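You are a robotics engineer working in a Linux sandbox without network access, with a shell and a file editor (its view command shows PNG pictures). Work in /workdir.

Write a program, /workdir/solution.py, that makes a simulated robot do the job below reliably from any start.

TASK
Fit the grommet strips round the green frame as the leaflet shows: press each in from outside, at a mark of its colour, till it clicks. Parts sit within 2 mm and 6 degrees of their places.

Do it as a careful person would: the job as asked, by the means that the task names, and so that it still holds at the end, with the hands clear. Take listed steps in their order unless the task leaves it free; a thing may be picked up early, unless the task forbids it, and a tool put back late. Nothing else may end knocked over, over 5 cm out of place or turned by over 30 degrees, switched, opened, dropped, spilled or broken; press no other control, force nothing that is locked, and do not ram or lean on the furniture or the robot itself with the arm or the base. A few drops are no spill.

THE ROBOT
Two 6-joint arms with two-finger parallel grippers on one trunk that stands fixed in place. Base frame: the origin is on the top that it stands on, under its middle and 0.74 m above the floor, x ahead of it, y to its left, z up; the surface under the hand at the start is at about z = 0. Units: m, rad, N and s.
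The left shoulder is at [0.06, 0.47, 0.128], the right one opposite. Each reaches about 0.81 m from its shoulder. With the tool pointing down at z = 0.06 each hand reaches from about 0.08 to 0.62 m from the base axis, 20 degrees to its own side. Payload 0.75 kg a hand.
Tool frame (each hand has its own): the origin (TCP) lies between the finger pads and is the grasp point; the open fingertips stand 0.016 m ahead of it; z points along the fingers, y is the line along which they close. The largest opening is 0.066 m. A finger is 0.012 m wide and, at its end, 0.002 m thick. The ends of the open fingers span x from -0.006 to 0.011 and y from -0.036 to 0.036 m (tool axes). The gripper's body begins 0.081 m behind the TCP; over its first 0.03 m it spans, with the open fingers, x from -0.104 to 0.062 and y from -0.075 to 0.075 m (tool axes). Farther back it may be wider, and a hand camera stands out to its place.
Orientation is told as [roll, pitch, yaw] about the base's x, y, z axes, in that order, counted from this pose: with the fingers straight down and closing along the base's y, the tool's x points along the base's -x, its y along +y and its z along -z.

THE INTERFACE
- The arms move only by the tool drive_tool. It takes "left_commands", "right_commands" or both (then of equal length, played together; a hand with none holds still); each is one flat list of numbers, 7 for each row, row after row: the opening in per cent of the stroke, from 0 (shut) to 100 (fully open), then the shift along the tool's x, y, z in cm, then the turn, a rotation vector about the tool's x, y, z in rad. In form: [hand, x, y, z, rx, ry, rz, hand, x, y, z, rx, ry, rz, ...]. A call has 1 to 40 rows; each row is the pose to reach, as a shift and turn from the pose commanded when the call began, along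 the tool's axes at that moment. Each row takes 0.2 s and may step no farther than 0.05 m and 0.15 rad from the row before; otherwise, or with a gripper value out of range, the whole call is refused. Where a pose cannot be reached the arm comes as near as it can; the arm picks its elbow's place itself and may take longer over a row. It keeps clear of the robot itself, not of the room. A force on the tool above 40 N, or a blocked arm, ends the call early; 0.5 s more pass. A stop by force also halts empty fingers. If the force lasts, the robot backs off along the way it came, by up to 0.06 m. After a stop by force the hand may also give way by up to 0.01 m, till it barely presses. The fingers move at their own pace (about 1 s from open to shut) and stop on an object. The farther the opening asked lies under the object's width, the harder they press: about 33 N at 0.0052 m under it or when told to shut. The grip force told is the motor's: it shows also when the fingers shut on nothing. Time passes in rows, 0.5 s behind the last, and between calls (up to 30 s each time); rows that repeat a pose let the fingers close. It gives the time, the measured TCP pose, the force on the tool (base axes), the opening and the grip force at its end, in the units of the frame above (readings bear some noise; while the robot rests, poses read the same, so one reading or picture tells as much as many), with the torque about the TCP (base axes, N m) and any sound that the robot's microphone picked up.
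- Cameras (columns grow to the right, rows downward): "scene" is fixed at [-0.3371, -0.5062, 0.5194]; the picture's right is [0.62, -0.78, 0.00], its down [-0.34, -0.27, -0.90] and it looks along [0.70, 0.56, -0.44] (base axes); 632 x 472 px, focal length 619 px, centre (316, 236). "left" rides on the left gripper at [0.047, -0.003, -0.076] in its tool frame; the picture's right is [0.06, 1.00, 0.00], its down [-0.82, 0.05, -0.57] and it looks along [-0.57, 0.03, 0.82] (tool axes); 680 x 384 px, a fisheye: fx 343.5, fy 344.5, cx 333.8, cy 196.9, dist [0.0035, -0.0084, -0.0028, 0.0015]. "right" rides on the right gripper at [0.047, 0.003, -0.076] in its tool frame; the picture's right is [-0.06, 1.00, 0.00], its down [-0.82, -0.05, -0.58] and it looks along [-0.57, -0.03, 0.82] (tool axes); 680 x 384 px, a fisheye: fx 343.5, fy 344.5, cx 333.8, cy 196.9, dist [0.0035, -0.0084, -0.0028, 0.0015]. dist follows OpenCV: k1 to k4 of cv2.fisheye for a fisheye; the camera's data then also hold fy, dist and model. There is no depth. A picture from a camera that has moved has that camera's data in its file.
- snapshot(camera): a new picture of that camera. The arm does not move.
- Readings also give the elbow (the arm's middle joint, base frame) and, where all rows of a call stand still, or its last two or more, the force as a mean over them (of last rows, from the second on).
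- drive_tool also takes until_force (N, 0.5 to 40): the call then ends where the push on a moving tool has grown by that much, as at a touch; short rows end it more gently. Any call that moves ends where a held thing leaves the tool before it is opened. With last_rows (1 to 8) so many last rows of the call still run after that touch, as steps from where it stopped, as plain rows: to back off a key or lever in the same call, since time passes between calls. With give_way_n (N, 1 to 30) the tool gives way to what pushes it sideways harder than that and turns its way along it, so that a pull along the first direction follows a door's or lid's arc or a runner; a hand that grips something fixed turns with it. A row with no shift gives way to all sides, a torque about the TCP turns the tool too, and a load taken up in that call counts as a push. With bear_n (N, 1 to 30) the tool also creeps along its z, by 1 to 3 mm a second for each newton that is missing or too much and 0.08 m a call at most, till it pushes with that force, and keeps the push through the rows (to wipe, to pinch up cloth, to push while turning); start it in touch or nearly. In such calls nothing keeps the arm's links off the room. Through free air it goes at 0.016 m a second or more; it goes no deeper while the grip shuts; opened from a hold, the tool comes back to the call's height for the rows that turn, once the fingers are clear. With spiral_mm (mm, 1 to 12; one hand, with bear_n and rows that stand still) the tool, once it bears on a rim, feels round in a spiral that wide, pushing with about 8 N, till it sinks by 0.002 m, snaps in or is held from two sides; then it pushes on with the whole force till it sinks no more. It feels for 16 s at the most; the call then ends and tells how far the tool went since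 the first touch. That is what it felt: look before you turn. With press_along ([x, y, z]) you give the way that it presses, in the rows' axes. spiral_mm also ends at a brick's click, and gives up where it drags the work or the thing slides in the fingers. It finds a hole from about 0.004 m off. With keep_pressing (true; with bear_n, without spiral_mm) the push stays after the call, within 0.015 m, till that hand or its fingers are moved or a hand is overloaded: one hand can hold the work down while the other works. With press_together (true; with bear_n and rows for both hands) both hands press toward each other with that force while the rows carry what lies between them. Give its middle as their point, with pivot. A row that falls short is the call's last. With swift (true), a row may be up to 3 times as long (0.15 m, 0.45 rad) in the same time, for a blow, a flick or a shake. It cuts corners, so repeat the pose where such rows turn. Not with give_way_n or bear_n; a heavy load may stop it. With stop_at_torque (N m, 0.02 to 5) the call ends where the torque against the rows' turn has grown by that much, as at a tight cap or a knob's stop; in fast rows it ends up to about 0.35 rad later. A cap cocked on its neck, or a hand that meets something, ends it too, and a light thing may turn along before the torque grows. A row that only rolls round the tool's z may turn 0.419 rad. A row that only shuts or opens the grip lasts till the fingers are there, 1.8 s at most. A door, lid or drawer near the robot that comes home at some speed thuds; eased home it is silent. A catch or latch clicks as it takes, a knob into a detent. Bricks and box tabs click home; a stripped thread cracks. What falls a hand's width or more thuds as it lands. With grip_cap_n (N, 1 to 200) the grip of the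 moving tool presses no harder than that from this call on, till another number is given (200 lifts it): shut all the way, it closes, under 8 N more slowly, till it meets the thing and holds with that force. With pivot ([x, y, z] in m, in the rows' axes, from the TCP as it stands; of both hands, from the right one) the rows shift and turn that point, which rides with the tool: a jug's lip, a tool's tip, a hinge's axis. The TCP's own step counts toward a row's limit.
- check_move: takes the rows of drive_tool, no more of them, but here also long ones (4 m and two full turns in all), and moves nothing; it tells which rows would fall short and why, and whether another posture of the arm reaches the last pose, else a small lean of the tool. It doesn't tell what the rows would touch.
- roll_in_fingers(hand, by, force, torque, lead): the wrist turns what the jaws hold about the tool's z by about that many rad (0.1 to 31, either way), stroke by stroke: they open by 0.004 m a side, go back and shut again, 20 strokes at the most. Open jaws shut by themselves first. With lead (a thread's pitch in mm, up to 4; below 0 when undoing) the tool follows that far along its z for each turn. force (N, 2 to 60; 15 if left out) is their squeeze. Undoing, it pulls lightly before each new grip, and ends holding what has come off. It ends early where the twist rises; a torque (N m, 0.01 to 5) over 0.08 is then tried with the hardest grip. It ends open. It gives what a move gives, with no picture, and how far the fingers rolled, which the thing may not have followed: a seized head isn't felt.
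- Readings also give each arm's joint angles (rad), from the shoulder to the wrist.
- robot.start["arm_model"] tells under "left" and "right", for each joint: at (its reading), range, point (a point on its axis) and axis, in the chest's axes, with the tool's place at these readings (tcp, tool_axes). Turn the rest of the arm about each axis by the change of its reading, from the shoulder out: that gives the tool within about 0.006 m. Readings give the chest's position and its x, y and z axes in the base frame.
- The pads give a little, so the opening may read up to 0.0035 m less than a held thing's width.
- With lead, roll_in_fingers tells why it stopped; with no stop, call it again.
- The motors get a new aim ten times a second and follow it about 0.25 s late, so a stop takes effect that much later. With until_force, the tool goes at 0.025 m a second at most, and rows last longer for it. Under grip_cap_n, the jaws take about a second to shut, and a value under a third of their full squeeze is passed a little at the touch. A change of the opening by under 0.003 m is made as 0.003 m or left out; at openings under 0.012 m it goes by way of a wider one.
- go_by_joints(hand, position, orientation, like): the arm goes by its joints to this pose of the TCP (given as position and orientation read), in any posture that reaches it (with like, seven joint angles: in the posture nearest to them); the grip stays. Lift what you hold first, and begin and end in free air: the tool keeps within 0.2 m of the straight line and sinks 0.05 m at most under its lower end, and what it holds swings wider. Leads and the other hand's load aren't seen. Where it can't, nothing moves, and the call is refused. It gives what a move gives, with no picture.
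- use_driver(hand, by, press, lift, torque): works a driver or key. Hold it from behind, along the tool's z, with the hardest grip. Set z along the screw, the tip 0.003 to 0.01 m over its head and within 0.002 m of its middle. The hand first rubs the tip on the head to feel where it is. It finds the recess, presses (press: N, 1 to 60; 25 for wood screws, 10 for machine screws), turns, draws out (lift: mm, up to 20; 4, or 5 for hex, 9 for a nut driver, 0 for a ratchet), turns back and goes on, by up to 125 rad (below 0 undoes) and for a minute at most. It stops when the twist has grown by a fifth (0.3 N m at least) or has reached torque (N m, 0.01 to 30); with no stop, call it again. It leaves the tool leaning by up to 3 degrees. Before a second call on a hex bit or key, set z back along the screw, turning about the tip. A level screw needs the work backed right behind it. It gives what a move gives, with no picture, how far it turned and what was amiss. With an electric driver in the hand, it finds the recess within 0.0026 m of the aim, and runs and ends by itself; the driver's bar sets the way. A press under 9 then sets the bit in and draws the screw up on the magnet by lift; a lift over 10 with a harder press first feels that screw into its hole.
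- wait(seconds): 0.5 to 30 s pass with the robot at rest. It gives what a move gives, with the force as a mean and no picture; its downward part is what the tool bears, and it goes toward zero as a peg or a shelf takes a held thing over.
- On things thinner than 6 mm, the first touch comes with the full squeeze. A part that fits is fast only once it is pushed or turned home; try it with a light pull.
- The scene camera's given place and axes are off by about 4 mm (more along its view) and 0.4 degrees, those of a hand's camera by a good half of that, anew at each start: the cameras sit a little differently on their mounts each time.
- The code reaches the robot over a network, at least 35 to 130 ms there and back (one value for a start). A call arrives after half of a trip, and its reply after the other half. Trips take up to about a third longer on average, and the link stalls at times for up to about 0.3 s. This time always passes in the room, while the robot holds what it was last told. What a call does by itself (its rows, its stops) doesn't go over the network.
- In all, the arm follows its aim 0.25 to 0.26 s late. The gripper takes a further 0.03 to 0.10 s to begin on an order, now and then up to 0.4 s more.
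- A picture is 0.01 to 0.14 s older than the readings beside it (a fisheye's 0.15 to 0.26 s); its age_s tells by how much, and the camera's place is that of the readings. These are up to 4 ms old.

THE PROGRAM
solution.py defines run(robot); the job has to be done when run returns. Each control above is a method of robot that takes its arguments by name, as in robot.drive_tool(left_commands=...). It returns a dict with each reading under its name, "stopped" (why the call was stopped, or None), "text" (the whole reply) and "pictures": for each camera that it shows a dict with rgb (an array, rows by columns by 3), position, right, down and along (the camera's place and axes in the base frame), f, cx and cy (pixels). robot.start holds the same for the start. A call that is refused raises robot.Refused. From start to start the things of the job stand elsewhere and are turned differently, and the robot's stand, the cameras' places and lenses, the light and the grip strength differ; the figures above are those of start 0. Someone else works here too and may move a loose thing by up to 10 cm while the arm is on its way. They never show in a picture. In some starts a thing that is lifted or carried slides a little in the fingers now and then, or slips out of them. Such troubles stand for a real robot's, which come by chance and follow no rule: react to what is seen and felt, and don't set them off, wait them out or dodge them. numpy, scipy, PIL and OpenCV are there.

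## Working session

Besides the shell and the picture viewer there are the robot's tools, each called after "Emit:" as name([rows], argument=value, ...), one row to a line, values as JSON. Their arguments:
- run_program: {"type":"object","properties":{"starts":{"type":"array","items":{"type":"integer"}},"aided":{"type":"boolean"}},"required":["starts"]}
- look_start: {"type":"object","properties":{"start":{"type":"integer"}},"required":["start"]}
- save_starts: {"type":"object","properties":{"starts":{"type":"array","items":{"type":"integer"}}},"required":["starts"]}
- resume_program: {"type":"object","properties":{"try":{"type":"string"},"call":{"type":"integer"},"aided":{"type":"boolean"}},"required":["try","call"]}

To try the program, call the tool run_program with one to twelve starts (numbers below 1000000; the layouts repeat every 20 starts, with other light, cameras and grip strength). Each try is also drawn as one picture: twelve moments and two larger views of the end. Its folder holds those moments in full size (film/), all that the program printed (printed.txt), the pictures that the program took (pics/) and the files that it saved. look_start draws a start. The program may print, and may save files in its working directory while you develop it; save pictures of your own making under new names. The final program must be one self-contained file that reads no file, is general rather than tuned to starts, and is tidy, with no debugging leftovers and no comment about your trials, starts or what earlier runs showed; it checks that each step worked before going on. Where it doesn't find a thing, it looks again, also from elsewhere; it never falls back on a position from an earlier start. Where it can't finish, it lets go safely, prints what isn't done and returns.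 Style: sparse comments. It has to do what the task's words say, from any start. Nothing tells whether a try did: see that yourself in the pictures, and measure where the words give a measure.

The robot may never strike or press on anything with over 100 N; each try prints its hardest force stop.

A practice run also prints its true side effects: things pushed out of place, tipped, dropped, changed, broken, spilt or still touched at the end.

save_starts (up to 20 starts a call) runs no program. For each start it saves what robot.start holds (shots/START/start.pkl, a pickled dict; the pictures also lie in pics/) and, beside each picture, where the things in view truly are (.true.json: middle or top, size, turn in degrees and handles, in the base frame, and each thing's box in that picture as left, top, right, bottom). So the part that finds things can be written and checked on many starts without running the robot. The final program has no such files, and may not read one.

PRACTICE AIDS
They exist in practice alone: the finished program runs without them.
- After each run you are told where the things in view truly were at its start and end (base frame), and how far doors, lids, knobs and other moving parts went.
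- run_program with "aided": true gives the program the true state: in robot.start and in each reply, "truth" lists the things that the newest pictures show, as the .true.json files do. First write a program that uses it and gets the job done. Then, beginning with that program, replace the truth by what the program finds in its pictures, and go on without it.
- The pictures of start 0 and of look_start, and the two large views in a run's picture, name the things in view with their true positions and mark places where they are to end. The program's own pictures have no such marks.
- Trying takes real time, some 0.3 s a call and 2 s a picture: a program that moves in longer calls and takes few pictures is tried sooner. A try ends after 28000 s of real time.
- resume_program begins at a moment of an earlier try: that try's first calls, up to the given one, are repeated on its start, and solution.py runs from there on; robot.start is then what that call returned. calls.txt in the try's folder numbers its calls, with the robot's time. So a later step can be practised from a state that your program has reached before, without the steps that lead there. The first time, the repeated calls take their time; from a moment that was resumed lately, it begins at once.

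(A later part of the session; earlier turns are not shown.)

```bash
cd /workdir; cat src/a_geometry.py; cat src/z_debug.py
```

```text
"""Fits the grommet strips round the racket frame. Lengths are in mm, angles in rad."""

import contextlib
import itertools

import cv2
import numpy as np
from scipy import linalg, ndimage

RED, YELLOW, BLACK = 2, 3, 4  # a kind of strip goes by its number of pegs
COLOUR = {RED: "red", YELLOW: "yellow", BLACK: "black"}
# The leaflet's order. A place is counted in holes from the throat, plus on the far side.
PLACES = ([(BLACK, k) for k in (23, 29, 35, -35, -29, -23)]
          + [(YELLOW, k) for k in (17.5, 12.5, -17.5, -12.5)]
          + [(RED, k) for k in (8, 4, -8, -4)])

PITCH = 9.416
FRAME_HEIGHT = 85.0
HALF_LENGTH = {RED: 8.51, YELLOW: 13.33, BLACK: 17.92}
HALF_HEIGHT, THICKNESS, BEND = 5.0, 4.0, 0.0087
PEG_LENGTH, PEG_RADIUS = 9.6, 1.58
UPRIGHT, ON_PEGS, ON_BACK = 0.0, 0.405, -np.pi / 2

STROKE = 66.0
TIP_HALF_WIDTH, FRONT_SLOPE = 4.9, 0.349
X, Y, Z = np.eye(3)


class Trouble(Exception):
    """A step did not work."""


class Missing(Trouble):
    """A strip is nowhere to be seen."""


# ---------------------------------------------------------------- geometry

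def rotation(vector):
    return cv2.Rodrigues(np.asarray(vector, float))[0]


def rotation_vector(R):
    w = np.array([R[2, 1] - R[1, 2], R[0, 2] - R[2, 0], R[1, 0] - R[0, 1]]) / 2
    size = np.linalg.norm(w) + 1e-15
    return w / size * np.arctan2(size, (np.trace(R) - 1) / 2)


def pose(position=(0, 0, 0), R=np.eye(3)):
    T = np.eye(4)
    T[:3, :3], T[:3, 3] = R, position
    return T


def from_vector(v):
    return pose(v[:3], rotation(v[3:]))


def to_vector(T):
    return np.r_[T[:3, 3], rotation_vector(T[:3, :3])]


def inverse(T):
    return pose(-T[:3, :3].T @ T[:3, 3], T[:3, :3].T)


def apply(T, points):
    return points @ T[:3, :3].T + T[:3, 3]


def shifted(T, by):
    return pose(T[:3, 3] + by, T[:3, :3])


def unit(v):
    return v / (np.linalg.norm(v, axis=-1, keepdims=True) + 1e-12)


def orthonormal(columns):
    u, _, v = np.linalg.svd(np.array(columns, float).T)
    return u @ v


def turned(yaw, pitch=0.0, roll=0.0):
    return rotation(Z * yaw) @ rotation(Y * pitch) @ rotation(X * roll)


def downward(yaw, lean=0.0, roll=0.0):
    """Axes of a hand that points down; a lean below zero tips it to its camera's side."""
    return turned(yaw, lean, roll) @ np.diag([-1.0, 1.0, -1.0])


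def angle_about(axis, a, b):
    a, b = a - axis * (a @ axis), b - axis * (b @ axis)
    return np.arctan2(axis @ np.cross(a, b), a @ b)


def wrap(angle):
    return (angle + np.pi) % (2 * np.pi) - np.pi


# ---------------------------------------------------------------- the parts

class Ring:
    """The frame's head, about its middle, y toward the throat; `arc` runs from the throat."""

    half_width, half_height, roundness = 3.295, 4.818, 2.72
    mark_height, mark_half_width = 5.53, 1.77
    mark_arcs = np.array([k * PITCH for _, k in PLACES])
    mark_halves = np.array([{RED: 6.43, YELLOW: 11.22, BLACK: 15.93}[n] for n, _ in PLACES])
    eyelet_arcs = np.array([(k + i - (n - 1) / 2) * PITCH for n, k in PLACES for i in range(n)])
    eyelet_depth = 3.15

    def __init__(self):
        bearing = np.linspace(-np.pi, np.pi, 2001)
        r = self.radius(bearing)
        self.line = np.c_[r * np.sin(bearing), r * np.cos(bearing), 0 * r]
        length = np.r_[0, np.cumsum(np.linalg.norm(np.diff(self.line, axis=0), axis=1))]
        self.arcs = length - length[1000]
        self.tangents = unit(np.gradient(self.line, axis=0))
        self.half_round = self.arcs[-1]

    @staticmethod
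    def radius(bearing):
        terms = (113.351, 7.462, -0.719, -0.127, -0.093)
        return sum(c * np.cos(2 * i * bearing) for i, c in enumerate(terms))

    def at(self, arc):
        """Centre line, tangent and outward normal."""
        centre, tangent = (np.stack([np.interp(arc, self.arcs, c) for c in table.T], -1)
                           for table in (self.line, self.tangents))
        return centre, tangent, np.cross(Z, tangent)

    def outline(self, arc, side, eye):
        centre, _, out = self.at(arc)
        view = centre - eye
        a = -view[:, 2] * side * self.half_width
        b = (view * out).sum(1) * side * self.half_height
        power = self.roundness / (self.roundness - 1)
        norm = (np.abs(a) ** power + np.abs(b) ** power) ** (1 / power)
        a, b = (np.sign(v) * np.abs(v / norm) ** (power - 1) for v in (a, b))
        return centre + a[:, None] * out * self.half_width + np.outer(b, Z) * self.half_height

    def seat(self, k):
        """Pose of a strip that is home at place k."""
        centre, _, out = self.at(k * PITCH)
        out = unit(out)
        return pose(centre + 3.5 * out, np.c_[-out, np.cross(Z, -out), Z])

    def distance(self, points):
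        """From the centre line."""
        x, y, z = points.T
        return np.hypot(np.hypot(x, y) - self.radius(np.arctan2(x, y)), z)


class StripShape:
    """A strip about the middle of its inner face, x along the pegs and y along its length."""

    def __init__(self, kind):
        self.half = HALF_LENGTH[kind]
        self.sag = BEND * self.half ** 2 / 2
        y = (np.arange(kind) - (kind - 1) / 2) * PITCH
        self.roots = np.c_[BEND * y * y / 2, y, 0 * y]
        self.tips = self.roots + X * PEG_LENGTH
        self.sections = np.array([[self.plate(u, v, w) for v in (0, 1) for w in (-1, 1)]
                                  for u in np.linspace(-1, 1, 5)])
        self.corners = np.vstack([self.sections.reshape(-1, 3), self.tips - Z * PEG_RADIUS])
        self.sides = np.array([(self.plate(u, v, w), unit(Y + X * BEND * u * self.half))
                               for u in np.linspace(-0.86, 0.86, 5 * kind)
                               for v in (0, 1) for w in (-1, 1)])
        self.ends = np.array([(self.plate(u, v, w), X) for u in (-1, 1)
                              for v in (0.35, 0.65) for w in (-1, 1)]
                             + [(self.plate(u, v, w), Z) for u in (-1, 1)
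                                for v in (0, 1) for w in (-0.6, -0.2, 0.2, 0.6)])

    def plate(self, along, back, up):
        y = along * self.half
        return np.array([BEND * y * y / 2 - back * THICKNESS, y, up * HALF_HEIGHT])

    def peg_rims(self, eye, angles):
        """Points and tangents on the outline of the pegs' round ends."""
        centre = self.tips - X * PEG_RADIUS
        view = unit(centre - eye)
        across = unit(np.cross(view, X))[:, None]
        ahead = np.cross(across, view[:, None])
        sin, cos = np.sin(angles)[None, :, None], np.cos(angles)[None, :, None]
        return centre[:, None] + PEG_RADIUS * (across * sin + ahead * cos), across * cos - ahead * sin

    def pieces(self, eye):
        """Point sets whose convex hulls make up the strip as seen from the eye."""
        rims = self.peg_rims(eye, np.linspace(-np.pi, np.pi, 12, endpoint=False))[0]
        shanks = rims[:, [3, 9]] - X * (PEG_LENGTH - PEG_RADIUS)
        return (np.concatenate([self.sections[:-1], self.sections[1:]], 1),
                np.concatenate([rims, shanks], 1))

    def edges(self, eye, with_ends):
        """Points and tangents of all edges that may lie on the outline."""
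        rims, tangents = self.peg_rims(eye, np.array([-np.pi / 2, np.pi / 2, -0.8, -0.3, 0.3, 0.8]))
        shanks = (rims[:, :2, None] - np.outer(np.linspace(0.4, 7.2, 7), X)).reshape(-1, 3)
        plate = np.vstack([self.sides, self.ends]) if with_ends else self.sides
        return (np.vstack([plate[:, 0], rims[:, 2:].reshape(-1, 3), shanks]),
                np.vstack([plate[:, 1], tangents[:, 2:].reshape(-1, 3), np.tile(X, (len(shanks), 1))]))


RING = Ring()
SHAPE = {kind: StripShape(kind) for kind in COLOUR}




# ======== debug hooks (not part of the final file)
import pickle, time, traceback, functools, copy
np.set_printoptions(precision=2, suppress=True, linewidth=200)
LOG = []; TRACE = []; NCALL = [0]; CLOCK = [0.0]; DEPTH = [0]; STATES = {}
def deg(v): return np.r_[v[:3], np.degrees(v[3:])]
def T_(*a): TRACE.append('%4d %6.1f %s' % (NCALL[0], CLOCK[0], ' ' * DEPTH[0] + ' '.join(('%.2f' % x if isinstance(x, float) else str(x)) for x in a)))
class Proxy:
    def __init__(s, r): s.r = r; s.start = r.start; s.Refused = r.Refused
    def __getattr__(s, name):
        def call(**kw):
            o = getattr(s.r, name)(**kw); NCALL[0] += 1; CLOCK[0] = o.get('t', CLOCK[0])
            e = {k: v for k, v in o.items() if k != 'pictures'}
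            e['pictures'] = {c: {k: v for k, v in p.items() if k != 'rgb'} for c, p in (o.get('pictures') or {}).items()}
            LOG.append(('call', NCALL[0], name, kw, e))
            if o.get('truth'):
                tr = o['truth']; TRUE['last'] = tr['things'] if isinstance(tr, dict) and 'things' in tr else tr if isinstance(tr, list) else [t for v in tr.values() for t in (v['things'] if isinstance(v, dict) else v)]
                for t in TRUE['last']:
                    if t['name'] == 'frame jig': TRUE['jig'] = t
            for l in o['text'].split('\n'):
                if 'out of reach' in l or l.startswith(('heard', 'stopped')) or 'short' in l: T_('!!', l[:230])
            return o
        return call
def hook(cls, name, before=None, after=None):
    f = getattr(cls, name)
    @functools.wraps(f)
    def g(*a, **k):
        if before: before(*a, **k)
        DEPTH[0] += 1
        try: r = f(*a, **k)
        except Trouble as t:
            if not hasattr(t, 'told'): t.told = 1; T_('TROUBLE', name, str(t)[:150])
            raise
        finally: DEPTH[0] -= 1
        if after: after(r, *a, **k)
        return r
    setattr(cls, name, g)
FITS = []
hook(Fit, '__init__', after=lambda r, s, p, g, prior, *a: (setattr(s, 'm2', s.change @ np.linalg.solve(prior, s.change)), FITS.append(s), FITS.__delitem__(slice(0, -9))))
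def after_frame(r, s, arm, pic, camera, insist):
    f = FITS[-1] if FITS and FITS[-1] is not getattr(s, '_f', None) else None
    if f is None: return
    if r or insist: T_('frame', arm.side[0], r, deg(f.change), f.support, f.share, 'm2 %.0f' % f.m2)
    LOG.append(('frame', NCALL[0], arm.side, r, f.pose, f.information, arm.last_looked, arm.tip_in_camera, s.belief.state.copy(), f.support, f.share, s._pre))
def before_frame(s, arm, pic, camera, insist):
    s._f = FITS[-1] if FITS else None
    view = lambda st: inverse(camera(st)) @ s.belief.frame(st); sl = s.belief.slope(view) if insist else None
    s._pre = (view(s.belief.state), sl if sl is None else sl @ s.belief.covariance @ sl.T, list(s.entered), arm.load and (arm.load.kind, arm.held), arm.width())
hook(Job, 'see_frame', before=before_frame, after=after_frame)
hook(Job, 'spot_again', after=lambda r, s, arm, st: (T_('spot', r is not None and deg(to_vector(inverse(st.pose) @ r)), FITS[-1].share), LOG.append(('spot', NCALL[0], arm.side, st.kind, st.pose, r, arm.tip() @ inverse(arm.tip_in_camera), arm.tip_in_camera))))
def after_held(r, s, arm, pic):
    G = inverse(arm.held); T_('held', G[:3, 3], 'lean', float(lean_of(arm.held)), 'lead', float(finger_lead(arm.held, arm.load.kind)), 'd', deg(to_vector(inverse(s._h) @ arm.held)), FITS[-1].support, FITS[-1].share)
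    LOG.append(('held', NCALL[0], arm.side, arm.load.kind, arm.tip_in_camera @ s._h, arm.tip_in_camera @ arm.held, arm.tip_in_camera))
hook(Job, 'see_held', before=lambda s, arm, pic: setattr(s, '_h', arm.held), after=after_held)
def desc(st): a = attitude(both_ways_up(st.pose)[0]); return '%s%s %.0f/%.0f:%.2f' % (COLOUR[st.kind][0], np.round(st.pose[:3, 3]).astype(int), *np.degrees(a), st.rank)
def after_strips(r, s, pic, cam, kinds, near=None):
    T_('strips', len(r), *[desc(x) for x in r]); LOG.append(('strips', NCALL[0], cam, kinds, near, [(x.kind, x.pose) for x in r]))
hook(Job, 'see_strips', after=after_strips)
hook(Approach, 'come', after=lambda r, s, g: (T_('come', (s.arm.tip() - g)[:3, 3] @ np.c_[s.way, np.cross(Z, s.way), Z] if abs(s.way[2]) < .5 else (s.arm.tip() - g)[:3, 3], 'trim', np.round(s.trim * 1000).astype(int)),
     LOG.append(('come', NCALL[0], s.arm.side, s.arm.chain.inverse(s.arm.aim), s.arm.joints(), s.sides, s.run, s.arm.chain.moments(s.arm.joints()), s.passes))))
hook(Approach, 'advance', after=lambda r, s, g: T_('advance', (s.arm.tip() - g)[:3, 3] @ np.c_[s.way, np.cross(Z, s.way), Z] if abs(s.way[2]) < .5 else (s.arm.tip() - g)[:3, 3], 'F', np.array(s.arm.reply[s.arm.side + '_force'])))
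hook(Arm, 'grip', after=lambda r, s, o: T_('grip', s.side[0], float(o), '->', float(s.width())))
hook(Approach, 'land', after=lambda r, s, g: T_('landed', apply(inverse(g), s.arm.tip()[:3, 3])))
hook(Job, 'plan_grip', after=lambda r, s, st, w: T_('plan_grip', desc(st), r and (r[0].side, round(float(r[2]), 2))))
hook(Job, 'ways_to_insert', after=lambda r, s, kind, k: T_('ways', [(a.side[0], l) for a, l in r[:4]]))
hook(Job, 'plan_relay', after=lambda r, s, a, w: T_('relay', r[1][:2, 3], float(np.degrees(attitude(r[1])[0]))))
hook(Job, 'plan_pinch', after=lambda r, s, kind, k: T_('pinch', r[0].side, r[1][:, 2], float(r[2])))
for n in ('pick', 'put_down', 'press_home', 'clear_hands', 'rescue', 'search_round', 'survey', 'learn_arm', 'find_frame'):
    hook(Job, n, before=functools.partial(lambda n, *a: T_(n.upper()), n))
K_ = [None]; TRUE = {}
def true_rel(arm, k):
    if 'jig' not in TRUE: return ''
    j = TRUE['jig']; F = pose([*(np.array(j['centre'][:2]) * 1000), 85], turned(np.radians(j['yaw'] + 90))) @ pose([0, -210.5, 0]); S = F @ RING.seat(k)
    c = [(apply(inverse(S), np.array(t['centre']) * 1000), t) for t in TRUE['last'] if 'grommet' in t['name']]
    if not c: return ''
    p, t = min(c, key=lambda c: np.linalg.norm(c[0]))
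    return 'TRUE %s yaw %.0f tilt %s' % (np.round(p - [3.0, 0, 0], 1), (t['yaw'] + 90 - np.degrees(angle_about(Z, X, S[:3, 0])) + 90) % 180 - 90, t['tilt'])
def rel(s, arm, cam):
    if not arm.load and K_[0] is not None and 'jig' in TRUE: T_('STRIP', true_rel(arm, K_[0]))
    if arm.load and K_[0] is not None:
        E = inverse(s.seat(K_[0])) @ cam @ arm.tip_in_camera @ arm.held
        if abs(E[2, 3]) < 8 and abs(E[0, 3]) < 30:
            tips = apply(E, SHAPE[arm.load.kind].tips).mean(0) - SHAPE[arm.load.kind].tips.mean(0)
            T_('REL tips', tips, deg(to_vector(E))[3:], true_rel(arm, K_[0])); LOG.append(('rel', NCALL[0], arm.side, arm.load.kind, K_[0], tips, E))
hook(Job, 'look', after=lambda r, s, arm, *a: rel(s, arm, r[1]))
hook(Job, 'insert', before=lambda s, arm, k: (T_('INSERT', arm.side, k), K_.__setitem__(0, k)), after=lambda *a: K_.__setitem__(0, None))
JOB = [None]
hook(Job, 'press_home', before=lambda s, kind, k: K_.__setitem__(0, k))
hook(Job, 'fetch', before=lambda s, kind, k: K_.__setitem__(0, None))
hook(Job, 'push_in', after=lambda r, s, a, h: T_('PUSH gap', float(r), 'lead', float(finger_lead(a.arm.held, a.arm.load.kind)), 'lean', float(lean_of(a.arm.held))))
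hook(Job, 'plan_rescue', after=lambda r, s, st: T_('plan_rescue', desc(st), r[0].side, r[1][:3, 2], float(r[2])))
def look_after_push(r, s, g):
    if abs(s.way[2]) < .5 and s.arm.load and CHECK_PUSH:
        job = JOB[0]; keep = job.belief.state.copy(), job.belief.covariance.copy(), s.arm.held, s.arm.last_looked
        job.belief.loosen_frame(.4); see = job.see_held; job.see_held = lambda *a: None
        try: job.look(s.arm)
        except Trouble: pass
        del job.see_held; job.belief.state, job.belief.covariance, s.arm.held, s.arm.last_looked = keep
hook(Approach, 'press', after=lambda r, s, g, f, rise=0: T_('press', f, rise, 'x', float((inverse(JOB[0].seat(K_[0])) @ s.arm.tip() @ s.arm.held)[0, 3]), (s.arm.tip() - g)[:3, 3] @ np.c_[np.cross(Z, s.way), Z], 'F', np.array(s.arm.reply[s.arm.side + '_force'])))
hook(Approach, 'advance', after=look_after_push)
hook(Approach, 'press', after=lambda r, s, g, *a: look_after_push(r, s, g))
def save_state(s, kind, k):
    T_('=====', COLOUR[kind], k, 'frame', s.belief.state[34:] * [1, 1, 57.3]); DEPTH[0] = 0
hook(Job, 'fit_strip', before=save_state, after=lambda r, s, kind, k: T_('DONE' if r else 'FAILED', k))
hook(Job, '__init__', after=lambda r, s, robot: JOB.__setitem__(0, s))
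_run = run
def run(robot):
    t0 = time.time(); c0 = time.process_time()
    try: _run(Proxy(robot))
    except BaseException: print(traceback.format_exc()[-900:])
    finally:
        st = dict(robot.start); st['pictures'] = {c: {k: v for k, v in p.items() if k != 'rgb'} for c, p in st['pictures'].items()}
        pickle.dump((st, LOG), open('log.pkl', 'wb')); open('trace.txt', 'w').write('\n'.join(TRACE) + '\n')
        print('calls', NCALL[0], 'sim', CLOCK[0], 'real %.0f cpu %.0f' % (time.time() - t0, time.process_time() - c0), 'done', sum(' DONE' in l for l in TRACE), 'troubles', sum('TROUBLE' in l for l in TRACE))
CHECK_PUSH = False
```

```bash
cd /workdir; cat src/b_vision.py
```

```text
# ---------------------------------------------------------------- pictures

def greenness(rgb):
    return (rgb[..., 1] - np.maximum(rgb[..., 0], rgb[..., 2])) / (rgb.mean(-1) + 20)


def redness(rgb):
    return (rgb[..., 0] - 1.25 * rgb[..., 1]) / (rgb.mean(-1) + 15)


def yellowness(rgb):
    return 1.6 * (0.62 * np.minimum(rgb[..., 0], rgb[..., 1]) - rgb[..., 2]) / (rgb.mean(-1) + 15)


def darkness(rgb):
    return -0.8 * np.log(np.maximum(rgb[..., :2].max(-1), 0) + 15)


def blackness(rgb):
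    return darkness(rgb) - 0.8 * np.ptp(rgb, axis=-1) / (np.maximum(rgb.mean(-1), 0) + 15)


TINT = {RED: redness, YELLOW: yellowness, BLACK: blackness}
SURE, DOUBTFUL = 0.7, 0.5  # likenesses of a strip


class Picture:
    def __init__(self, data):
        self.rgb = np.asarray(data["rgb"], np.float32)
        self.size = np.array(self.rgb.shape[1::-1])
        self.focal = np.array([data["f"], data["fy"]])
        self.centre = np.array([data["cx"], data["cy"]])
        self.lens = np.r_[np.asarray(data["dist"])[::-1], 1.0]
        self.read_pose = pose(np.asarray(data["position"]) * 1000,
                              orthonormal([data["right"], data["down"], data["along"]]))
        self.fingers = np.zeros(self.rgb.shape[:2], np.uint8)

    def mask_fingers(self, T, opening):
        front, back = finger_outline(opening, np.linspace(90, 0, 10), np.linspace(0, 40, 5))
        for side, border in ((1, self.size[0]), (-1, 0)):
            uv = self.project(T, np.vstack([front, back]) * [1, side, 1])
            outline = np.vstack([uv, [border, uv[-1, 1]], [border, self.size[1]]])
            cv2.fillPoly(self.fingers, [np.round(outline).astype(np.int32)], 1)
        self.fingers = cv2.dilate(self.fingers, np.ones((5, 5)))

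    def project(self, T, points):
        P = apply(T, points)
        radius = np.hypot(P[..., 0], P[..., 1]) + 1e-9
        angle = np.minimum(np.arctan2(radius, P[..., 2]), 1.4)
        scale = angle * np.polyval(self.lens, angle ** 2) / radius
        return P[..., :2] * scale[..., None] * self.focal + self.centre

    def ray(self, uv):
        flat = (uv - self.centre) / self.focal
        angle = seen = np.linalg.norm(flat, axis=-1, keepdims=True) + 1e-9
        for _ in range(5):
            angle = seen / np.polyval(self.lens, angle ** 2)
        return np.concatenate([flat * np.sin(angle) / seen, np.cos(angle)], -1)

    def shows(self, uv, margin=6):
        return ((uv > margin) & (uv < self.size - 1 - margin)).all(-1)

    def lookup(self, image, uv):
        u, v = np.moveaxis(np.clip(np.round(uv), 0, self.size - 1).astype(int), -1, 0)
        return image[v, u]

    def normals(self, T, points, tangents):
        uv = self.project(T, points)
        along = unit(self.project(T, points + 0.1 * tangents) - uv)
        return uv, np.c_[-along[:, 1], along[:, 0]]

    def edges(self, uv, normal, reach, tint, step):
        """Where the tint falls off along each normal, to a fraction of a pixel (nan: nowhere)."""
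        if not len(uv):
            return np.zeros(0)
        offsets = np.arange(-reach - 3, reach + 3.01, 0.5)
        line = uv[:, None] + offsets[:, None] * normal[:, None]
        aside = 0.6 * normal[:, None, ::-1] * [-1, 1]
        profile = sum(cv2.remap(self.rgb, (line + k * aside).astype(np.float32), None, cv2.INTER_CUBIC,
                                borderMode=cv2.BORDER_REPLICATE) for k in (-1, 0, 1)) / 3
        level = tint(profile)
        fall = (level[:, :-6] - level[:, 6:])[:, 3:-3]
        at = fall.argmax(1) + 6
        window = profile[np.arange(len(uv))[:, None], at[:, None] + np.arange(-5, 6)]
        inner, outer = window[:, :2].mean(1), window[:, -2:].mean(1)
        # Only the part of the change that shading cannot make counts, unless one side is black.
        axis = outer - inner * ((outer * inner).sum(1) / ((inner ** 2).sum(1) + 1))[:, None]
        black = (outer.max(1) < 0.45 * inner.max(1)) | (tint in (darkness, blackness))
        axis[black] = (outer - inner)[black]
        mix = ((window - inner[:, None]) * axis[:, None]).sum(-1)
        mix = np.clip(mix / (((outer - inner) * axis).sum(1)[:, None] + 1e-6), -0.2, 1.2)
        found = offsets[at] + 2 - (mix[:, 1:-2] + mix[:, 2:-1]).sum(1) / 4
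        return np.where((fall.max(1) > step) & (np.linalg.norm(axis, axis=1) > 10), found, np.nan)

    def spots(self, T, points, tangents, reach, hidden, weight):
        """Two rows of a fit for each small dark spot on a long surface: along it and across it."""
        uv, across = self.normals(T, points, tangents)
        along = across[:, ::-1] * [1, -1]
        found = np.full((len(uv), 2), np.nan)
        for i, point in enumerate(points):
            size = 2.6 * self.focal[0] / np.linalg.norm(apply(T, point))
            b, a = np.meshgrid(*(np.arange(-int(2 * r), int(2 * r) + 1) / 2
                                 for r in (reach + 4, reach + 2.5 * size)), indexing="ij")
            pixels = (uv[i] + a[..., None] * along[i] + b[..., None] * across[i]).astype(np.float32)
            patch = cv2.remap(self.rgb, pixels, None, cv2.INTER_CUBIC, borderMode=cv2.BORDER_REPLICATE)
            patch = cv2.GaussianBlur(patch.max(-1), (0, 0), 1.2) + 10
            depth = 1 - patch / cv2.morphologyEx(patch, cv2.MORPH_CLOSE, np.ones((1, int(4 * size) | 1)))
            depth *= self.lookup(hidden, pixels) == 0
            peak = np.argmax(depth * (np.maximum(np.abs(a), np.abs(b)) <= reach))
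            labels = ndimage.label(depth > 0.5 * depth.flat[peak])[0]
            mass = (depth - 0.5 * depth.flat[peak]) * (labels == labels.flat[peak])
            if depth.flat[peak] > 0.25 and np.ptp(b[mass > 0]) < 1.3 * size:
                found[i] = np.array([(mass * a).sum(), (mass * b).sum()]) / mass.sum()
        return (np.tile(points, (2, 1)), np.tile(uv, (2, 1)), np.vstack([along, across]),
                found.T.ravel(), np.repeat([2 * weight, weight], len(uv)))

    def draw_strip(self, canvas, T, kind, corner=0, zoom=1, plate=1):
        plates, pegs = SHAPE[kind].pieces(inverse(T)[:3, 3])
        for group, value in ((plates, plate), (pegs, 1)):
            for piece in (self.project(T, group) - corner + 0.5) * zoom - 0.5:
                cv2.fillConvexPoly(canvas, cv2.convexHull((piece * 16).astype(np.int32)), value, 8, 4)
        return canvas


class Fit:
    """A model's pose in a picture, drawn to the edges found and held by a prior covariance.

    `measure(T, reach)` gives model points, their pixels, normals, edge offsets and weights.
    """

    def __init__(self, picture, guess, prior, measure, reaches, start=np.zeros(6)):
        self.change, stiffness = start.copy(), np.linalg.inv(prior)
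        for reach in reaches:
            points, uv, normal, offset, weight = measure(guess @ from_vector(self.change), reach)
            expected, seen = weight.sum(), np.isfinite(offset)
            points, normal, weight = points[seen], normal[seen], weight[seen]
            target = (uv[seen] * normal).sum(1) + offset[seen]

            def miss(change):
                return (picture.project(guess @ from_vector(change), points) * normal).sum(1) - target

            error = miss(self.change)
            slope = np.array([(miss(self.change + d) - error) / d.sum()
                              for d in np.diag([0.02] * 3 + [2e-4] * 3)]).T
            step = np.zeros(6)
            for scale in np.geomspace(reach, reach / 5, 8):
                trust = weight / (1 + ((error + slope @ step) / scale) ** 2)
                self.information = slope.T @ (slope * trust[:, None])
                step = -np.linalg.solve(self.information + stiffness,
                                        slope.T @ (trust * error) + stiffness @ self.change)
            self.change = self.change + step
        self.pose = guess @ from_vector(self.change)
        self.support = weight[np.abs(error + slope @ step) < 0.9].sum()
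        self.share = self.support / max(expected, 1)
        self.surprise = self.change @ stiffness @ self.change


def spread(*sigmas):
    return np.diag(np.square(sigmas))


def finger_outline(opening, front, back):
    """Points at these heights on a finger's two edges, about the point midway between the fingertips."""
    return (np.c_[-TIP_HALF_WIDTH - np.tan(FRONT_SLOPE) * front, opening / 2 + 0.1 * front, -front],
            np.c_[TIP_HALF_WIDTH + 0.21 * back, opening / 2 + 2 + 0.4 * back, -back])


def finger_edges(picture, T, reach):
    height = np.linspace(2, 22, 12)
    end = np.outer(np.linspace(-3.6, 3.6, 8), X) + Y * STROKE / 2
    points = np.vstack([end, *finger_outline(STROKE, height, height)])
    tangents = np.repeat([[-1, 0, 0], [-np.tan(FRONT_SLOPE), 0.1, -1], [-0.21, -0.4, 1]], [8, 12, 12], 0)
    points, tangents = np.vstack([points, points * [1, -1, 1]]), np.vstack([tangents, tangents * [-1, 1, -1]])
    uv, normal = picture.normals(T, points, tangents)
    return points, uv, normal, picture.edges(uv, normal, reach, darkness, 0.35), np.full(len(uv), 2.0)


# ---------------------------------------------------------------- seeing the frame

def search_frame(picture, camera):
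    """The frame's rough pose from its outline in a view from above, or None."""
    cell = 3.0
    grid = np.mgrid[-40:720:cell, -420:620:cell].transpose(1, 2, 0)
    uv = picture.project(inverse(camera), np.dstack([grid, np.full(grid.shape[:2], FRAME_HEIGHT)]))
    green = (picture.lookup(greenness(picture.rgb), uv) > 0.11) & picture.shows(uv, 1)
    green = green.astype(np.float32)
    line = np.vstack([RING.line[::10], np.outer(np.arange(122, 210, 3.0), Y)])
    best = (0.0, None)
    for yaw in np.arange(-np.pi, np.pi, 0.087):
        template = np.zeros((151, 151), np.float32)
        template[tuple(np.round((line @ turned(yaw).T)[:, :2] / cell + 75).astype(int).T)] = 1
        template = cv2.GaussianBlur(template, (0, 0), 1.8) - cv2.GaussianBlur(template, (0, 0), 6)
        _, score, _, (j, i) = cv2.minMaxLoc(cv2.filter2D(green, -1, template, borderType=cv2.BORDER_CONSTANT))
        best = max(best, (score, pose([*grid[i, j], FRAME_HEIGHT], turned(yaw))), key=lambda b: b[0])
    return best[1] if best[0] > 25 else None


def pull_to_green(picture, guess, prior):
    """A change of the frame's pose that lays its centre line on the green pixels."""
    green = ndimage.binary_closing(greenness(picture.rgb) > 0.11, iterations=2)
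    gap = ndimage.distance_transform_edt(~green) - ndimage.distance_transform_edt(green)
    gap = cv2.GaussianBlur(gap.astype(np.float32), (0, 0), 1.5)
    line = np.vstack([RING.line[::8], np.outer(np.arange(130, 195, 3.0), Y)])
    change, stiffness = np.zeros(6), np.linalg.inv(prior)
    for scale in np.geomspace(20, 2, 18):
        T = guess @ from_vector(change)
        uv = picture.project(T, line)
        points = line[picture.shows(uv) & (picture.lookup(picture.fingers, uv) == 0)]
        depth = 2.5 * picture.focal[0] / np.linalg.norm(apply(T, points), axis=1)

        def miss(x):
            u, v = picture.project(guess @ from_vector(x), points).T
            return np.maximum(ndimage.map_coordinates(gap, [v, u], order=1, mode="nearest") + depth, 0)

        error = miss(change)
        slope = np.array([(miss(change + d) - miss(change - d)) / (2 * d.sum())
                          for d in np.diag([0.2] * 3 + [0.002] * 3)]).T
        trust = 0.1 / (1 + (error / scale) ** 2)
        change = change - np.linalg.solve(slope.T @ (slope * trust[:, None]) + stiffness,
                                          slope.T @ (trust * error) + stiffness @ change)
    return change


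def frame_edges(picture, hidden, T, reach):
    """The head's outline, the ends of its marks and the eyelets under the marks."""
    eye = inverse(T)[:3, 3]
    arc = np.arange(-RING.half_round + 1, RING.half_round, 1.0)
    close = np.linalg.norm(RING.at(arc)[0] - eye, axis=1) < 150
    arc = arc[(np.abs(arc) > 14) & (close | (np.arange(len(arc)) % 2 == 0))]
    centre, tangent, out = RING.at(arc)
    marked = (np.abs(arc[:, None] - RING.mark_arcs) < RING.mark_halves + 2).any(1)
    holed = np.abs(np.abs(arc) % PITCH - PITCH / 2) < 3
    distance = np.linalg.norm(centre - eye, axis=1)
    gap = 2.5 + 1.3 * picture.focal[0] / distance
    found = []
    for side in (1, -1):
        points = RING.outline(arc, side, eye)
        uv, normal = picture.normals(T, points, tangent)

        def beyond(others):
            return ((uv - picture.project(T, others)) * normal).sum(1)

        normal *= np.sign(beyond(centre))[:, None]
        usable = ~(marked & (beyond(centre + Z * RING.mark_height) < gap + 0.5))
        usable &= ~(holed & (np.minimum(beyond(centre + 4 * out), beyond(centre - 5 * out)) < gap))
        # A wall that is seen at a grazing angle mirrors the table.
        grazing = np.abs(side * (unit(eye - centre) * out).sum(1) - 0.19) < 0.17
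        usable &= (picture.lookup(hidden, uv + 2 * normal) == 0) & ~(grazing & (distance < 150))
        found.append((points, uv, normal, usable, reach, 1.0))
    for end, across in itertools.product((1, -1), (0.0, 0.8)):
        centre, tangent, out = RING.at(RING.mark_arcs + end * RING.mark_halves)
        points = centre + Z * RING.mark_height + across * out
        uv = picture.project(T, points)
        normal = unit(picture.project(T, points - end * 0.3 * tangent) - uv)
        view = unit(eye - points)
        usable = (view[:, 2] > 0.45) & (np.linalg.norm(points - eye, axis=1) < 260)
        found.append((points, uv, normal, usable, 2 * reach, 3.0))
    parts = []
    for points, uv, normal, usable, span, weight in found:
        usable &= picture.shows(uv) & (picture.lookup(hidden, uv) == 0)
        points, uv, normal = points[usable], uv[usable], normal[usable]
        offset = picture.edges(uv, normal, span, greenness, 0.07)
        parts.append((points, uv, normal, offset, np.full(len(uv), weight)))
    centre, tangent, out = RING.at(RING.eyelet_arcs)
    points = centre + RING.eyelet_depth * out
    uv = picture.project(T, points)
    usable = ((np.linalg.norm(points - eye, axis=1) < 165) & ((unit(eye - points) * out).sum(1) > 0.25)
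              & picture.shows(uv, 20) & (picture.lookup(cv2.dilate(hidden, np.ones((9, 9))), uv) == 0))
    parts.append(picture.spots(T, points[usable], tangent[usable], 2 * reach, hidden, 3.0))
    return [np.concatenate(column) for column in zip(*parts)]


def frame_fit(picture, hidden, guess, prior, thorough):
    """The frame's pose in the picture, or None; if thorough, it is also sought a little aside."""
    def fit(start, reaches=(5, 3, 2)):
        return Fit(picture, guess, prior, lambda T, reach: frame_edges(picture, hidden, T, reach), reaches, start)

    def merit(fit):
        return fit.support * fit.share ** 2 * (fit.surprise < 40)

    best = fit(np.zeros(6))
    if best.share < 0.85 and np.trace(prior[:3, :3]) > 9:
        best = max(best, fit(pull_to_green(picture, guess, prior), (7, 5, 3, 2, 2)), key=merit)
    if best.share < 0.85 and thorough:
        starts = [np.r_[x, y, 0, 0, 0, 0] for x, y in itertools.product((-6, -3, 0, 3, 6), repeat=2)]
        best = max([best] + [fit(start, (5, 3, 2, 2)) for start in starts], key=merit)
    return best if best.share > 0.7 and best.support > 9 and best.surprise < 40 else None


# ---------------------------------------------------------------- seeing strips

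class StripView:
    """A strip of one kind in a picture. Seen from straight above, a black plate shines and counts less."""

    def __init__(self, picture, kind, held=False, shiny=False):
        self.picture, self.kind, self.shape, self.held = picture, kind, SHAPE[kind], held
        self.plate = 0.5 if shiny else 1.0

    def silhouette(self, T, margin, zoom):
        uv = self.picture.project(T, self.shape.corners)
        corner = np.floor(uv.min(0)) - margin
        size = (uv.max(0) + margin - corner).astype(int) * zoom
        return self.picture.draw_strip(np.zeros(size[::-1], np.float32), T, self.kind, corner, zoom, self.plate), corner

    def edges(self, T, reach):
        picture, eye = self.picture, inverse(T)[:3, 3]
        points, tangents = self.shape.edges(eye, not self.held)
        uv, normal = picture.normals(T, points, tangents)
        mask, corner = self.silhouette(T, 8, 4)

        def covered(pixels):
            u, v = np.clip((pixels - corner + 0.5) * 4, 0, np.array(mask.shape[::-1]) - 1).astype(int).T
            return mask[v, u] > 0

        normal[covered(uv + 0.8 * normal)] *= -1
        aside = normal[:, ::-1] * [-1, 1]
        usable = (picture.shows(uv) & covered(uv - 2.5 * normal) & ~covered(uv + 0.8 * normal)
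                  & ~covered(uv + 3 * normal + aside) & ~covered(uv + 3 * normal - aside))
        points, uv, normal = points[usable], uv[usable], normal[usable]
        weight = np.where(points[:, 0] > self.shape.sag + 0.2, 3.0, 3 * self.plate ** 2)
        rows = points, uv, normal, picture.edges(uv, normal, reach, TINT[self.kind], 0.16), weight
        dots = self.shape.roots - X * THICKNESS
        if not self.held or unit(eye - dots[0])[0] > -0.4:
            return rows
        spots = picture.spots(T, dots, np.tile(Y, (self.kind, 1)), reach, np.zeros_like(picture.fingers),
                              3.0 if self.kind == BLACK else 12.0)
        return [np.concatenate(column) for column in zip(rows, spots)]

    def fit(self, guess, prior):
        return Fit(self.picture, guess, prior, self.edges, (4, 3, 2, 2))

    def match(self, level, T, search):
        """Slides the silhouette over the tint image; gives the likeness and the shifted pose."""
        mask, corner = self.silhouette(T, 6, 3)
        template = cv2.resize(mask, None, fx=1 / 3, fy=1 / 3, interpolation=cv2.INTER_AREA)
        if self.held:
            trim = 7 + int(0.08 * template.shape[1])
            template, corner = template[:, trim:-trim], corner + [trim, 0]
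        size = np.array(template.shape[::-1]) + 2 * search
        region = cv2.getRectSubPix(level, tuple(map(int, size)), tuple(corner - search + (size - 1) / 2))
        _, score, _, at = cv2.minMaxLoc(cv2.matchTemplate(region, template, cv2.TM_CCOEFF_NORMED))
        uv = self.picture.project(T, np.zeros(3)) + at - search
        return score, pose(self.picture.ray(uv) * np.linalg.norm(T[:3, 3]), T[:3, :3])

    def search(self, seeds, reach, prior):
        """Fits the most promising of the seed poses; gives each fit with its likeness."""
        level, fingers = TINT[self.kind](self.picture.rgb), self.picture.fingers > 0
        if self.kind == BLACK and not self.held:
            level = np.where(fingers, np.median(level[~fingers]), level)
        matches = sorted((self.match(level, T, reach) for T in seeds), key=lambda match: -match[0])
        fits = [self.fit(T, prior(T)) for _, T in matches[:5]]
        return [(self.match(level, fit.pose, 1)[0], fit) for fit in fits]


def strip_blobs(picture, camera, kind):
    """Places near the table where the picture shows a patch of this strip's colour and size."""
    level = cv2.GaussianBlur({**TINT, BLACK: darkness}[kind](picture.rgb), (0, 0), 0.8)
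    width = int(20 * picture.focal[0] / camera[2, 3]) | 1
    raised = cv2.morphologyEx(level, cv2.MORPH_TOPHAT, np.ones((width, width)))
    if kind == RED:
        mask = level > 0.42
    elif kind == YELLOW:
        mask = (raised > 0.24) & (level > 0.1) & (picture.fingers == 0)
    else:
        mask = (raised > 0.45) & (np.abs(redness(picture.rgb)) < 0.45) & (picture.fingers == 0)
    _, _, stats, centres = cv2.connectedComponentsWithStats(mask.astype(np.uint8))
    places = []
    for (_, _, w, h, area), uv in zip(stats[1:], centres[1:]):
        ray = camera[:3, :3] @ picture.ray(uv)
        if ray[2] > -0.45 or not picture.shows(uv, 10):
            continue
        distance = (10 - camera[2, 3]) / ray[2]
        pixel = distance / picture.focal[0]
        if 28 * kind < area * pixel ** 2 < 170 * kind and max(w, h) * pixel < 2 * HALF_LENGTH[kind] + 16:
            places.append(camera[:3, 3] + distance * ray)
    return places


def resting_strip(picture, camera, kind, place, headings, search):
    """Pose and likeness of a strip that lies near this place in one of the ways that it can lie."""
    def prior(T):
        up = (camera @ T)[2, :3]
        return linalg.block_diag(16 * np.eye(3) - 7 * np.outer(up, up), 0.015 ** 2 * np.eye(3) + 0.01 * np.outer(up, up))

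    seeds = [inverse(camera) @ pose(place, turned(heading, pitch))
             for pitch in (UPRIGHT, ON_PEGS, ON_BACK) for heading in headings]
    view = StripView(picture, kind, shiny=kind == BLACK and unit(camera[:3, 3] - place)[2] > 0.9)
    score, fit = max(view.search(seeds, search, prior),
                     key=lambda r: r[0] + 0.35 * r[1].share - 0.06 * abs((camera @ r[1].pose)[2, 0]))
    strip = camera @ fit.pose
    return strip, min(score, 0.25 + fit.share) * (-8 < strip[2, 3] < 28)
```

```bash
cd /workdir; cat dev/tr.sh dev/sum.sh; awk '/===== black 23/,/===== black 29/' runs/035_start6/trace.txt | grep -v ' come \| frame ' | cut -c1-190 | head -150
```

```text
#!/bin/bash
# tr.sh RUN [grep -v pattern]: condensed trace
sed -n '/=====/,$p' /workdir/runs/$1*/trace.txt | grep -Ev "${2:-frame . True| come | ways|plan_grip|held|PICK|PRESS_HOME|pinch|grip . [1-9]}" | sed 's/  */ /g; s/\[ /[/g' | cut -c1-${W:-125}
#!/bin/bash
# one line per place
for r in "$@"; do for d in /workdir/runs/$r*; do echo "## $d"; grep -E "=====|INSERT|PUSH|TROUBLE|grip . 0.00 -> (1[0-3]|[0-9])\.|heard|FAILED|PUT_DOWN|RESCUE|SEARCH_ROUND|SURVEY" $d/trace.txt | sed -n '/=====/,$p' | sed 's/  */ /g; s/ frame \[.*//; s/!! heard: /*/; s/grip . 0.00 -> /w/; s/PUT_DOWN/v/; s/SEARCH_ROUND/SR/; s/ lead .* lean / @/; s/PUSH gap /P/; s/INSERT \(.\).*/\1/; s/TROUBLE [a-z_]* \(.\{,40\}\).*/[\1]/' | awk '{ n=$1; $1=""; t=$2; $2=""; if ($3=="=====") printf "\n%s %d",n,t; printf "%s", $0}' | sed 's/  */ /g; s/===== //; s/ @-0.1[3-7]//g' | cut -c1-${W:-260}; echo; done; done
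  22   54.0   ways [('l', 0.5), ('l', 0.57)]
  22   54.0   PICK
  22   54.0    plan_grip b[ 371 -350   12] 1/0:0.89 ('right', -0.15)
  25   60.9    spot [0.48 0.32 3.11 0.32 0.16 0.57] 0.43
  26   62.9      advance [-0.33  0.38  0.06] F [1.1 1.2 3.1]
  26   62.9    landed [ 0.31  0.39 -0.11]
  27   64.9    grip r 0.00 -> 34.90
  29   66.4     held [-6.66  0.05 -2.15] lean -0.14 lead -1.80 d [ 0.79 -0.07 -0.35 -0.05 -0.8  -0.15] 237.00 0.95
  29   66.4   PUT_DOWN
  29   66.4    relay [164. -88.] 120.00
  31   74.3     held [-6.8   0.06 -1.94] lean -0.13 lead -1.95 d [ 0.13 -0.02 -0.19 -0.31 -0.2  -0.2 ] 249.00 1.00
  33   78.6     advance [1.07 1.21 2.4 ] F [0.9 0.  8.9]
  34   81.1    grip r 49.84 -> 50.00
  35   82.5   PICK
  35   82.5    plan_grip b[164 -88   5] 120/-0:2.00 ('left', 0.5)
  40  102.0    spot [-1.15  3.12  5.5  -0.25  0.19 -0.68] 0.28
  43  109.6    spot [ 1.45 -0.3  -1.58  0.26  0.08  0.18] 0.86
  44  111.7      advance [-0.52  0.44 -0.98] F [ 0.1 -3.1  2.1]
  45  115.2    landed [ 0.27 -1.14  0.38]
  46  117.5    grip l 0.00 -> 0.00
  47  120.1    grip l 49.84 -> 50.20
  47  120.1   PICK
  47  120.1    plan_grip b[161 -89   9] 120/0:2.00 ('left', 0.5)
  50  126.9    spot [ 4.76 -3.08 -0.   -0.31 23.01  1.54] 0.17
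  50  126.9   PICK
  50  126.9    plan_grip b[162 -83   9] 121/23:2.00 ('right', -0.16)
  55  146.2    spot [ 1.6  -2.88 -3.24 -0.23  0.05  0.22] 0.85
  57  151.0      advance [ 0.85 -0.45 -0.32] F [-0.2  1.4  2.9]
  57  151.0    landed [ 0.72 -0.5   0.51]
  58  153.0    grip r 0.00 -> 34.90
  60  154.5     held [-7.02  0.04 -3.49] lean -0.16 lead -2.09 d [-0.   -0.04 -0.08 -0.37  0.37 -0.25] 216.00 0.87
  60  154.5   PUT_DOWN
  60  154.5    relay [164. -88.] 120.00
  62  159.2     held [-7.13  0.1  -3.28] lean -0.15 lead -2.19 d [ 0.09 -0.06 -0.17 -0.1  -0.32  0.02] 249.00 1.00
  64  163.2     advance [0.79 0.13 2.14] F [ 2.4 -0.4  9.1]
  65  165.5    grip r 49.84 -> 50.00
  66  166.9   PICK
  66  166.9    plan_grip b[164 -88   5] 120/-0:2.00 ('left', 0.5)
  71  186.2    spot [-2.38  3.72  5.74 -0.11  0.22 -0.09] 0.40
  74  193.6    spot [ 0.85 -0.59 -2.39  0.34 -0.08 -2.01] 0.63
  75  195.8      advance [-4.76 -0.34 -1.19] F [-0.6 -0.9  2.5]
  79  209.0    landed [-0.43  0.07 -0.31]
  80  210.9    grip l 0.00 -> 34.00
  82  212.3     held [-12.93  -0.01   0.12] lean 0.54 lead -1.04 d [ 0.88  0.02 -0.33  0.01 -2.16  0.07] 273.00 0.75
  82  212.3  INSERT left 23
  84  217.8    held [-13.11  -0.03   0.79] lean 0.55 lead -1.89 d [ 0.18  0.02 -0.57 -0.03 -0.45  0.02] 363.00 1.00
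  88  224.8    held [-13.21  -0.04  -2.26] lean 0.55 lead 2.00 d [ 0.09 -0.04  3.14  0.11 -0.37 -0.25] 264.00 0.73
  88  224.8   REL tips [-13.8    0.17   3.45] [ 0.32 -0.14 -0.28] TRUE [-13.3  -0.2   3. ] yaw -0 tilt 113
  88  224.8   TROUBLE insert the strip has slid in the fingers
  88  224.8  ways [('l', 0.5), ('l', 0.57)]
  88  224.8  CLEAR_HANDS
  90  228.2   grip l 0.00 -> 34.00
  90  228.2   PUT_DOWN
  90  228.2    relay [164.  74.] 150.00
  92  234.1     held [-13.2   -0.11  -2.67] lean 0.55 lead 2.41 d [-0.    0.04  0.36  0.04  0.22 -0.09] 258.00 0.71
  94  237.9     advance [3.85 0.36 5.7 ] F [ 0.2  7.8 14. ]
  95  240.1    grip l 49.84 -> 50.00
  96  241.6   ways [('l', 0.5), ('l', 0.57)]
  96  241.6   PICK
  96  241.6    plan_grip b[164  74   5] 150/-0:2.00 ('left', 0.5)
  99  247.2    spot [ -6.4   -3.16   2.07   2.14 -89.99   2.03] 0.08
  99  247.2   PICK
  99  247.2    plan_grip b[171  74   7] -27/-90:2.00 ('left', 0.82)
 103  261.1    spot [-3.11  2.65  1.18  0.93  0.52  1.75] 0.44
 107  269.3    spot [ 0.01  0.28 -0.24 -0.23  0.09  0.2 ] 0.37
 108  271.2      advance [-1.94 -1.    1.4 ] F [-1.  -0.7  6.9]
 112  281.6    landed [-0.77  0.31 -0.86]
 113  283.5    grip l 0.00 -> 34.90
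 115  284.7     held [ 0.7   0.03 -5.29] lean 0.80 lead 33.86 d [ 0.04  0.    0.85 -0.2   0.11 -0.72] 255.00 0.94
 115  284.7   PUT_DOWN
 115  284.7    relay [164.  74.] 150.00
 118  295.9     held [ 0.59 -0.01 -5.71] lean 0.80 lead 34.17 d [0.14 0.04 0.42 0.03 0.33 0.03] 255.00 0.94
 120  299.8     advance [ 1.98 -1.39  5.39] F [ 0.4  4.9 13. ]
 121  302.0    grip l 49.84 -> 49.80
 122  303.5   PICK
 122  303.5    plan_grip b[164  74   5] 150/-0:2.00 ('left', 0.5)
 125  309.0    spot [-0.27 -0.28  1.07 -0.14 23.05  0.11] 0.38
 125  309.0   PICK
 125  309.0    plan_grip b[164  74   6] 150/23:2.00 ('left', -0.15)
 128  315.4    spot [ 0.81 -0.38 -0.27  0.17  0.17  0.38] 0.24
 130  318.3    spot [-0.34  0.03  0.4  -0.13 -0.08 -0.2 ] 0.28
 131  320.3      advance [-0.04 -0.18  0.21] F [ 0.1 -1.1  3.5]
 131  320.3    landed [ 0.11  0.18 -0.19]
 132  322.3    grip l 0.00 -> 34.90
 134  323.8     held [-6.32 -0.04 -2.85] lean -0.15 lead -1.45 d [ 1.6   0.03  0.61  0.1  -0.01 -0.04] 195.00 0.77
 134  323.8   PUT_DOWN
 134  323.8    relay [146.  92.] 150.00
 136  328.3     held [-6.38 -0.03 -2.78] lean -0.14 lead -1.43 d [ 0.03  0.   -0.01  0.03 -0.59  0.06] 252.00 1.00
 138  332.4     advance [0.87 0.42 2.59] F [0.1 1.9 7.9]
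 139  334.6    grip l 49.84 -> 50.00
 140  336.1   PICK
 140  336.1    plan_grip b[146  92   5] 150/-0:2.00 ('left', 0.5)
 143  342.4    spot [-2.54 -0.53  1.17 -0.06  0.13  0.4 ] 0.87
 146  349.5      advance [ 0.78 -1.19  0.82] F [-0.2 -1.3  4.2]
 147  352.0    landed [ 0.83  0.39 -0.29]
 148  354.3    grip l 0.00 -> 0.00
 149  356.9    grip l 49.84 -> 50.20
 149  356.9   PICK
 149  356.9    plan_grip b[148  91   6] 150/0:2.00 ('left', 0.5)
 152  362.7    spot [  1.73 -10.73   0.33   0.23   0.08   2.08] 0.90
 154  365.6    spot [ 0.09 -0.12 -0.23 -0.16  0.08 -0.07] 0.94
 155  367.5      advance [-0.19 -0.81  0.48] F [ 0.7 -1.6  3.6]
 155  367.5    landed [ 0.41  0.8  -0.32]
 156  369.6    grip l 0.00 -> 33.60
 158  371.0     held [-13.62   0.14  -0.11] lean 0.49 lead -2.36 d [ 0.87 -0.06 -0.47 -0.14  0.67  0.35] 240.00 0.82
 158  371.0  INSERT left 23
 160  376.7    held [-13.86   0.16   1.75] lean 0.55 lead -3.71 d [ 0.32  0.   -1.03  0.04 -3.44  0.1 ] 357.00 0.98
 164  383.3    held [-13.9    0.17   1.74] lean 0.55 lead -3.75 d [ 0.04  0.01 -0.    0.08  0.04  0.06] 363.00 1.00
 164  383.3   REL tips [-14.8   -0.71  -0.47] [-0.13 -0.05 -0.08] TRUE [-16.1  -1.2   0. ] yaw -0 tilt 87
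 164  383.3   TROUBLE insert the strip has slid in the fingers
 164  383.3  ways [('l', 0.5), ('l', 0.57)]
 164  383.3  CLEAR_HANDS
 166  386.7   grip l 0.00 -> 33.60
 166  386.7   PUT_DOWN
 166  386.7    relay [164. -88.] 120.00
 167  389.3    !! stopped in row 7 (left hand): the held thing left the tool; the commanded pose is now the measured one
 167  389.3    TROUBLE put_down stopped in row 7 (left hand): the held thing left the tool; the commanded pose is now the measured one
 167  389.3  ways [('l', 0.5), ('l', 0.57)]
 167  389.3  CLEAR_HANDS
 169  392.2   grip l 0.00 -> 0.00
 169  392.2   SEARCH_ROUND
 172  399.6    STRIP TRUE [-38.1  16.7 -81. ] yaw 29 tilt 66
 172  399.6    strips 4 b[469 -37   5] 10/24:0.93 b[ 412 -189    9] 1/-1:0.89 b[ 414 -271   11] 1/-0:0.90 b[ 416 -353   11] 1/-0:0.85
 172  399.6   ways [('l', 0.5), ('l', 0.57)]
 172  399.6   PICK
 172  399.6    plan_grip b[469 -37   5] 10/24:1.43 None
 172  399.6    RESCUE
 172  399.6      TROUBLE plan_rescue the strip lies where no hand can take it
 172  399.6  ways [('l', 0.5), ('l', 0.57)]
 172  399.6  CLEAR_HANDS
 172  399.6   ways [('l', 0.5), ('l', 0.57)]
 172  399.6   PICK
 172  399.6    plan_grip b[ 370 -268   14] 0/23:0.88 ('right', -0.15)
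 176  411.9    spot [ -1.3    0.66   0.41   0.42 -22.92   0.96] 0.92
 176  411.9   PICK
 176  411.9    plan_grip b[ 369 -267   14] 1/0:0.88 ('right', -0.15)
 179  418.1    spot [-0.44 -0.3   0.28 -0.26 -0.08  0.12] 0.53
 181  422.5      advance [ 0.91 -1.06 -0.1 ] F [1.7 0.6 3. ]
 181  422.5    landed [-0.86 -1.08  0.23]
 182  424.4    grip r 0.00 -> 34.90
 184  425.9     held [-4.88  0.02 -2.63] lean -0.15 lead -0.00 d [ 0.05 -0.05 -0.33  0.28 -0.3  -0.19] 234.00 0.94
 184  425.9   PUT_DOWN
 184  425.9    relay [164. -88.] 120.00
 186  433.2     held [-4.92  0.01 -2.56] lean -0.14 lead -0.05 d [ 0.03  0.01 -0.07 -0.22 -0.06 -0.09] 249.00 1.00
 188  437.5     advance [1.38 0.73 2.57] F [ 1.6 -0.4  9.1]
 189  440.1    grip r 49.84 -> 50.00
 190  441.6   PICK
 190  441.6    plan_grip b[164 -88   5] 120/-0:2.00 ('left', 0.5)
 195  460.9    spot [-0.72  1.6   3.11  0.14  0.22 -0.24] 0.28
 197  464.6    spot [ 0.38  0.43  0.27 -0.19  0.18  0.02] 0.86
```

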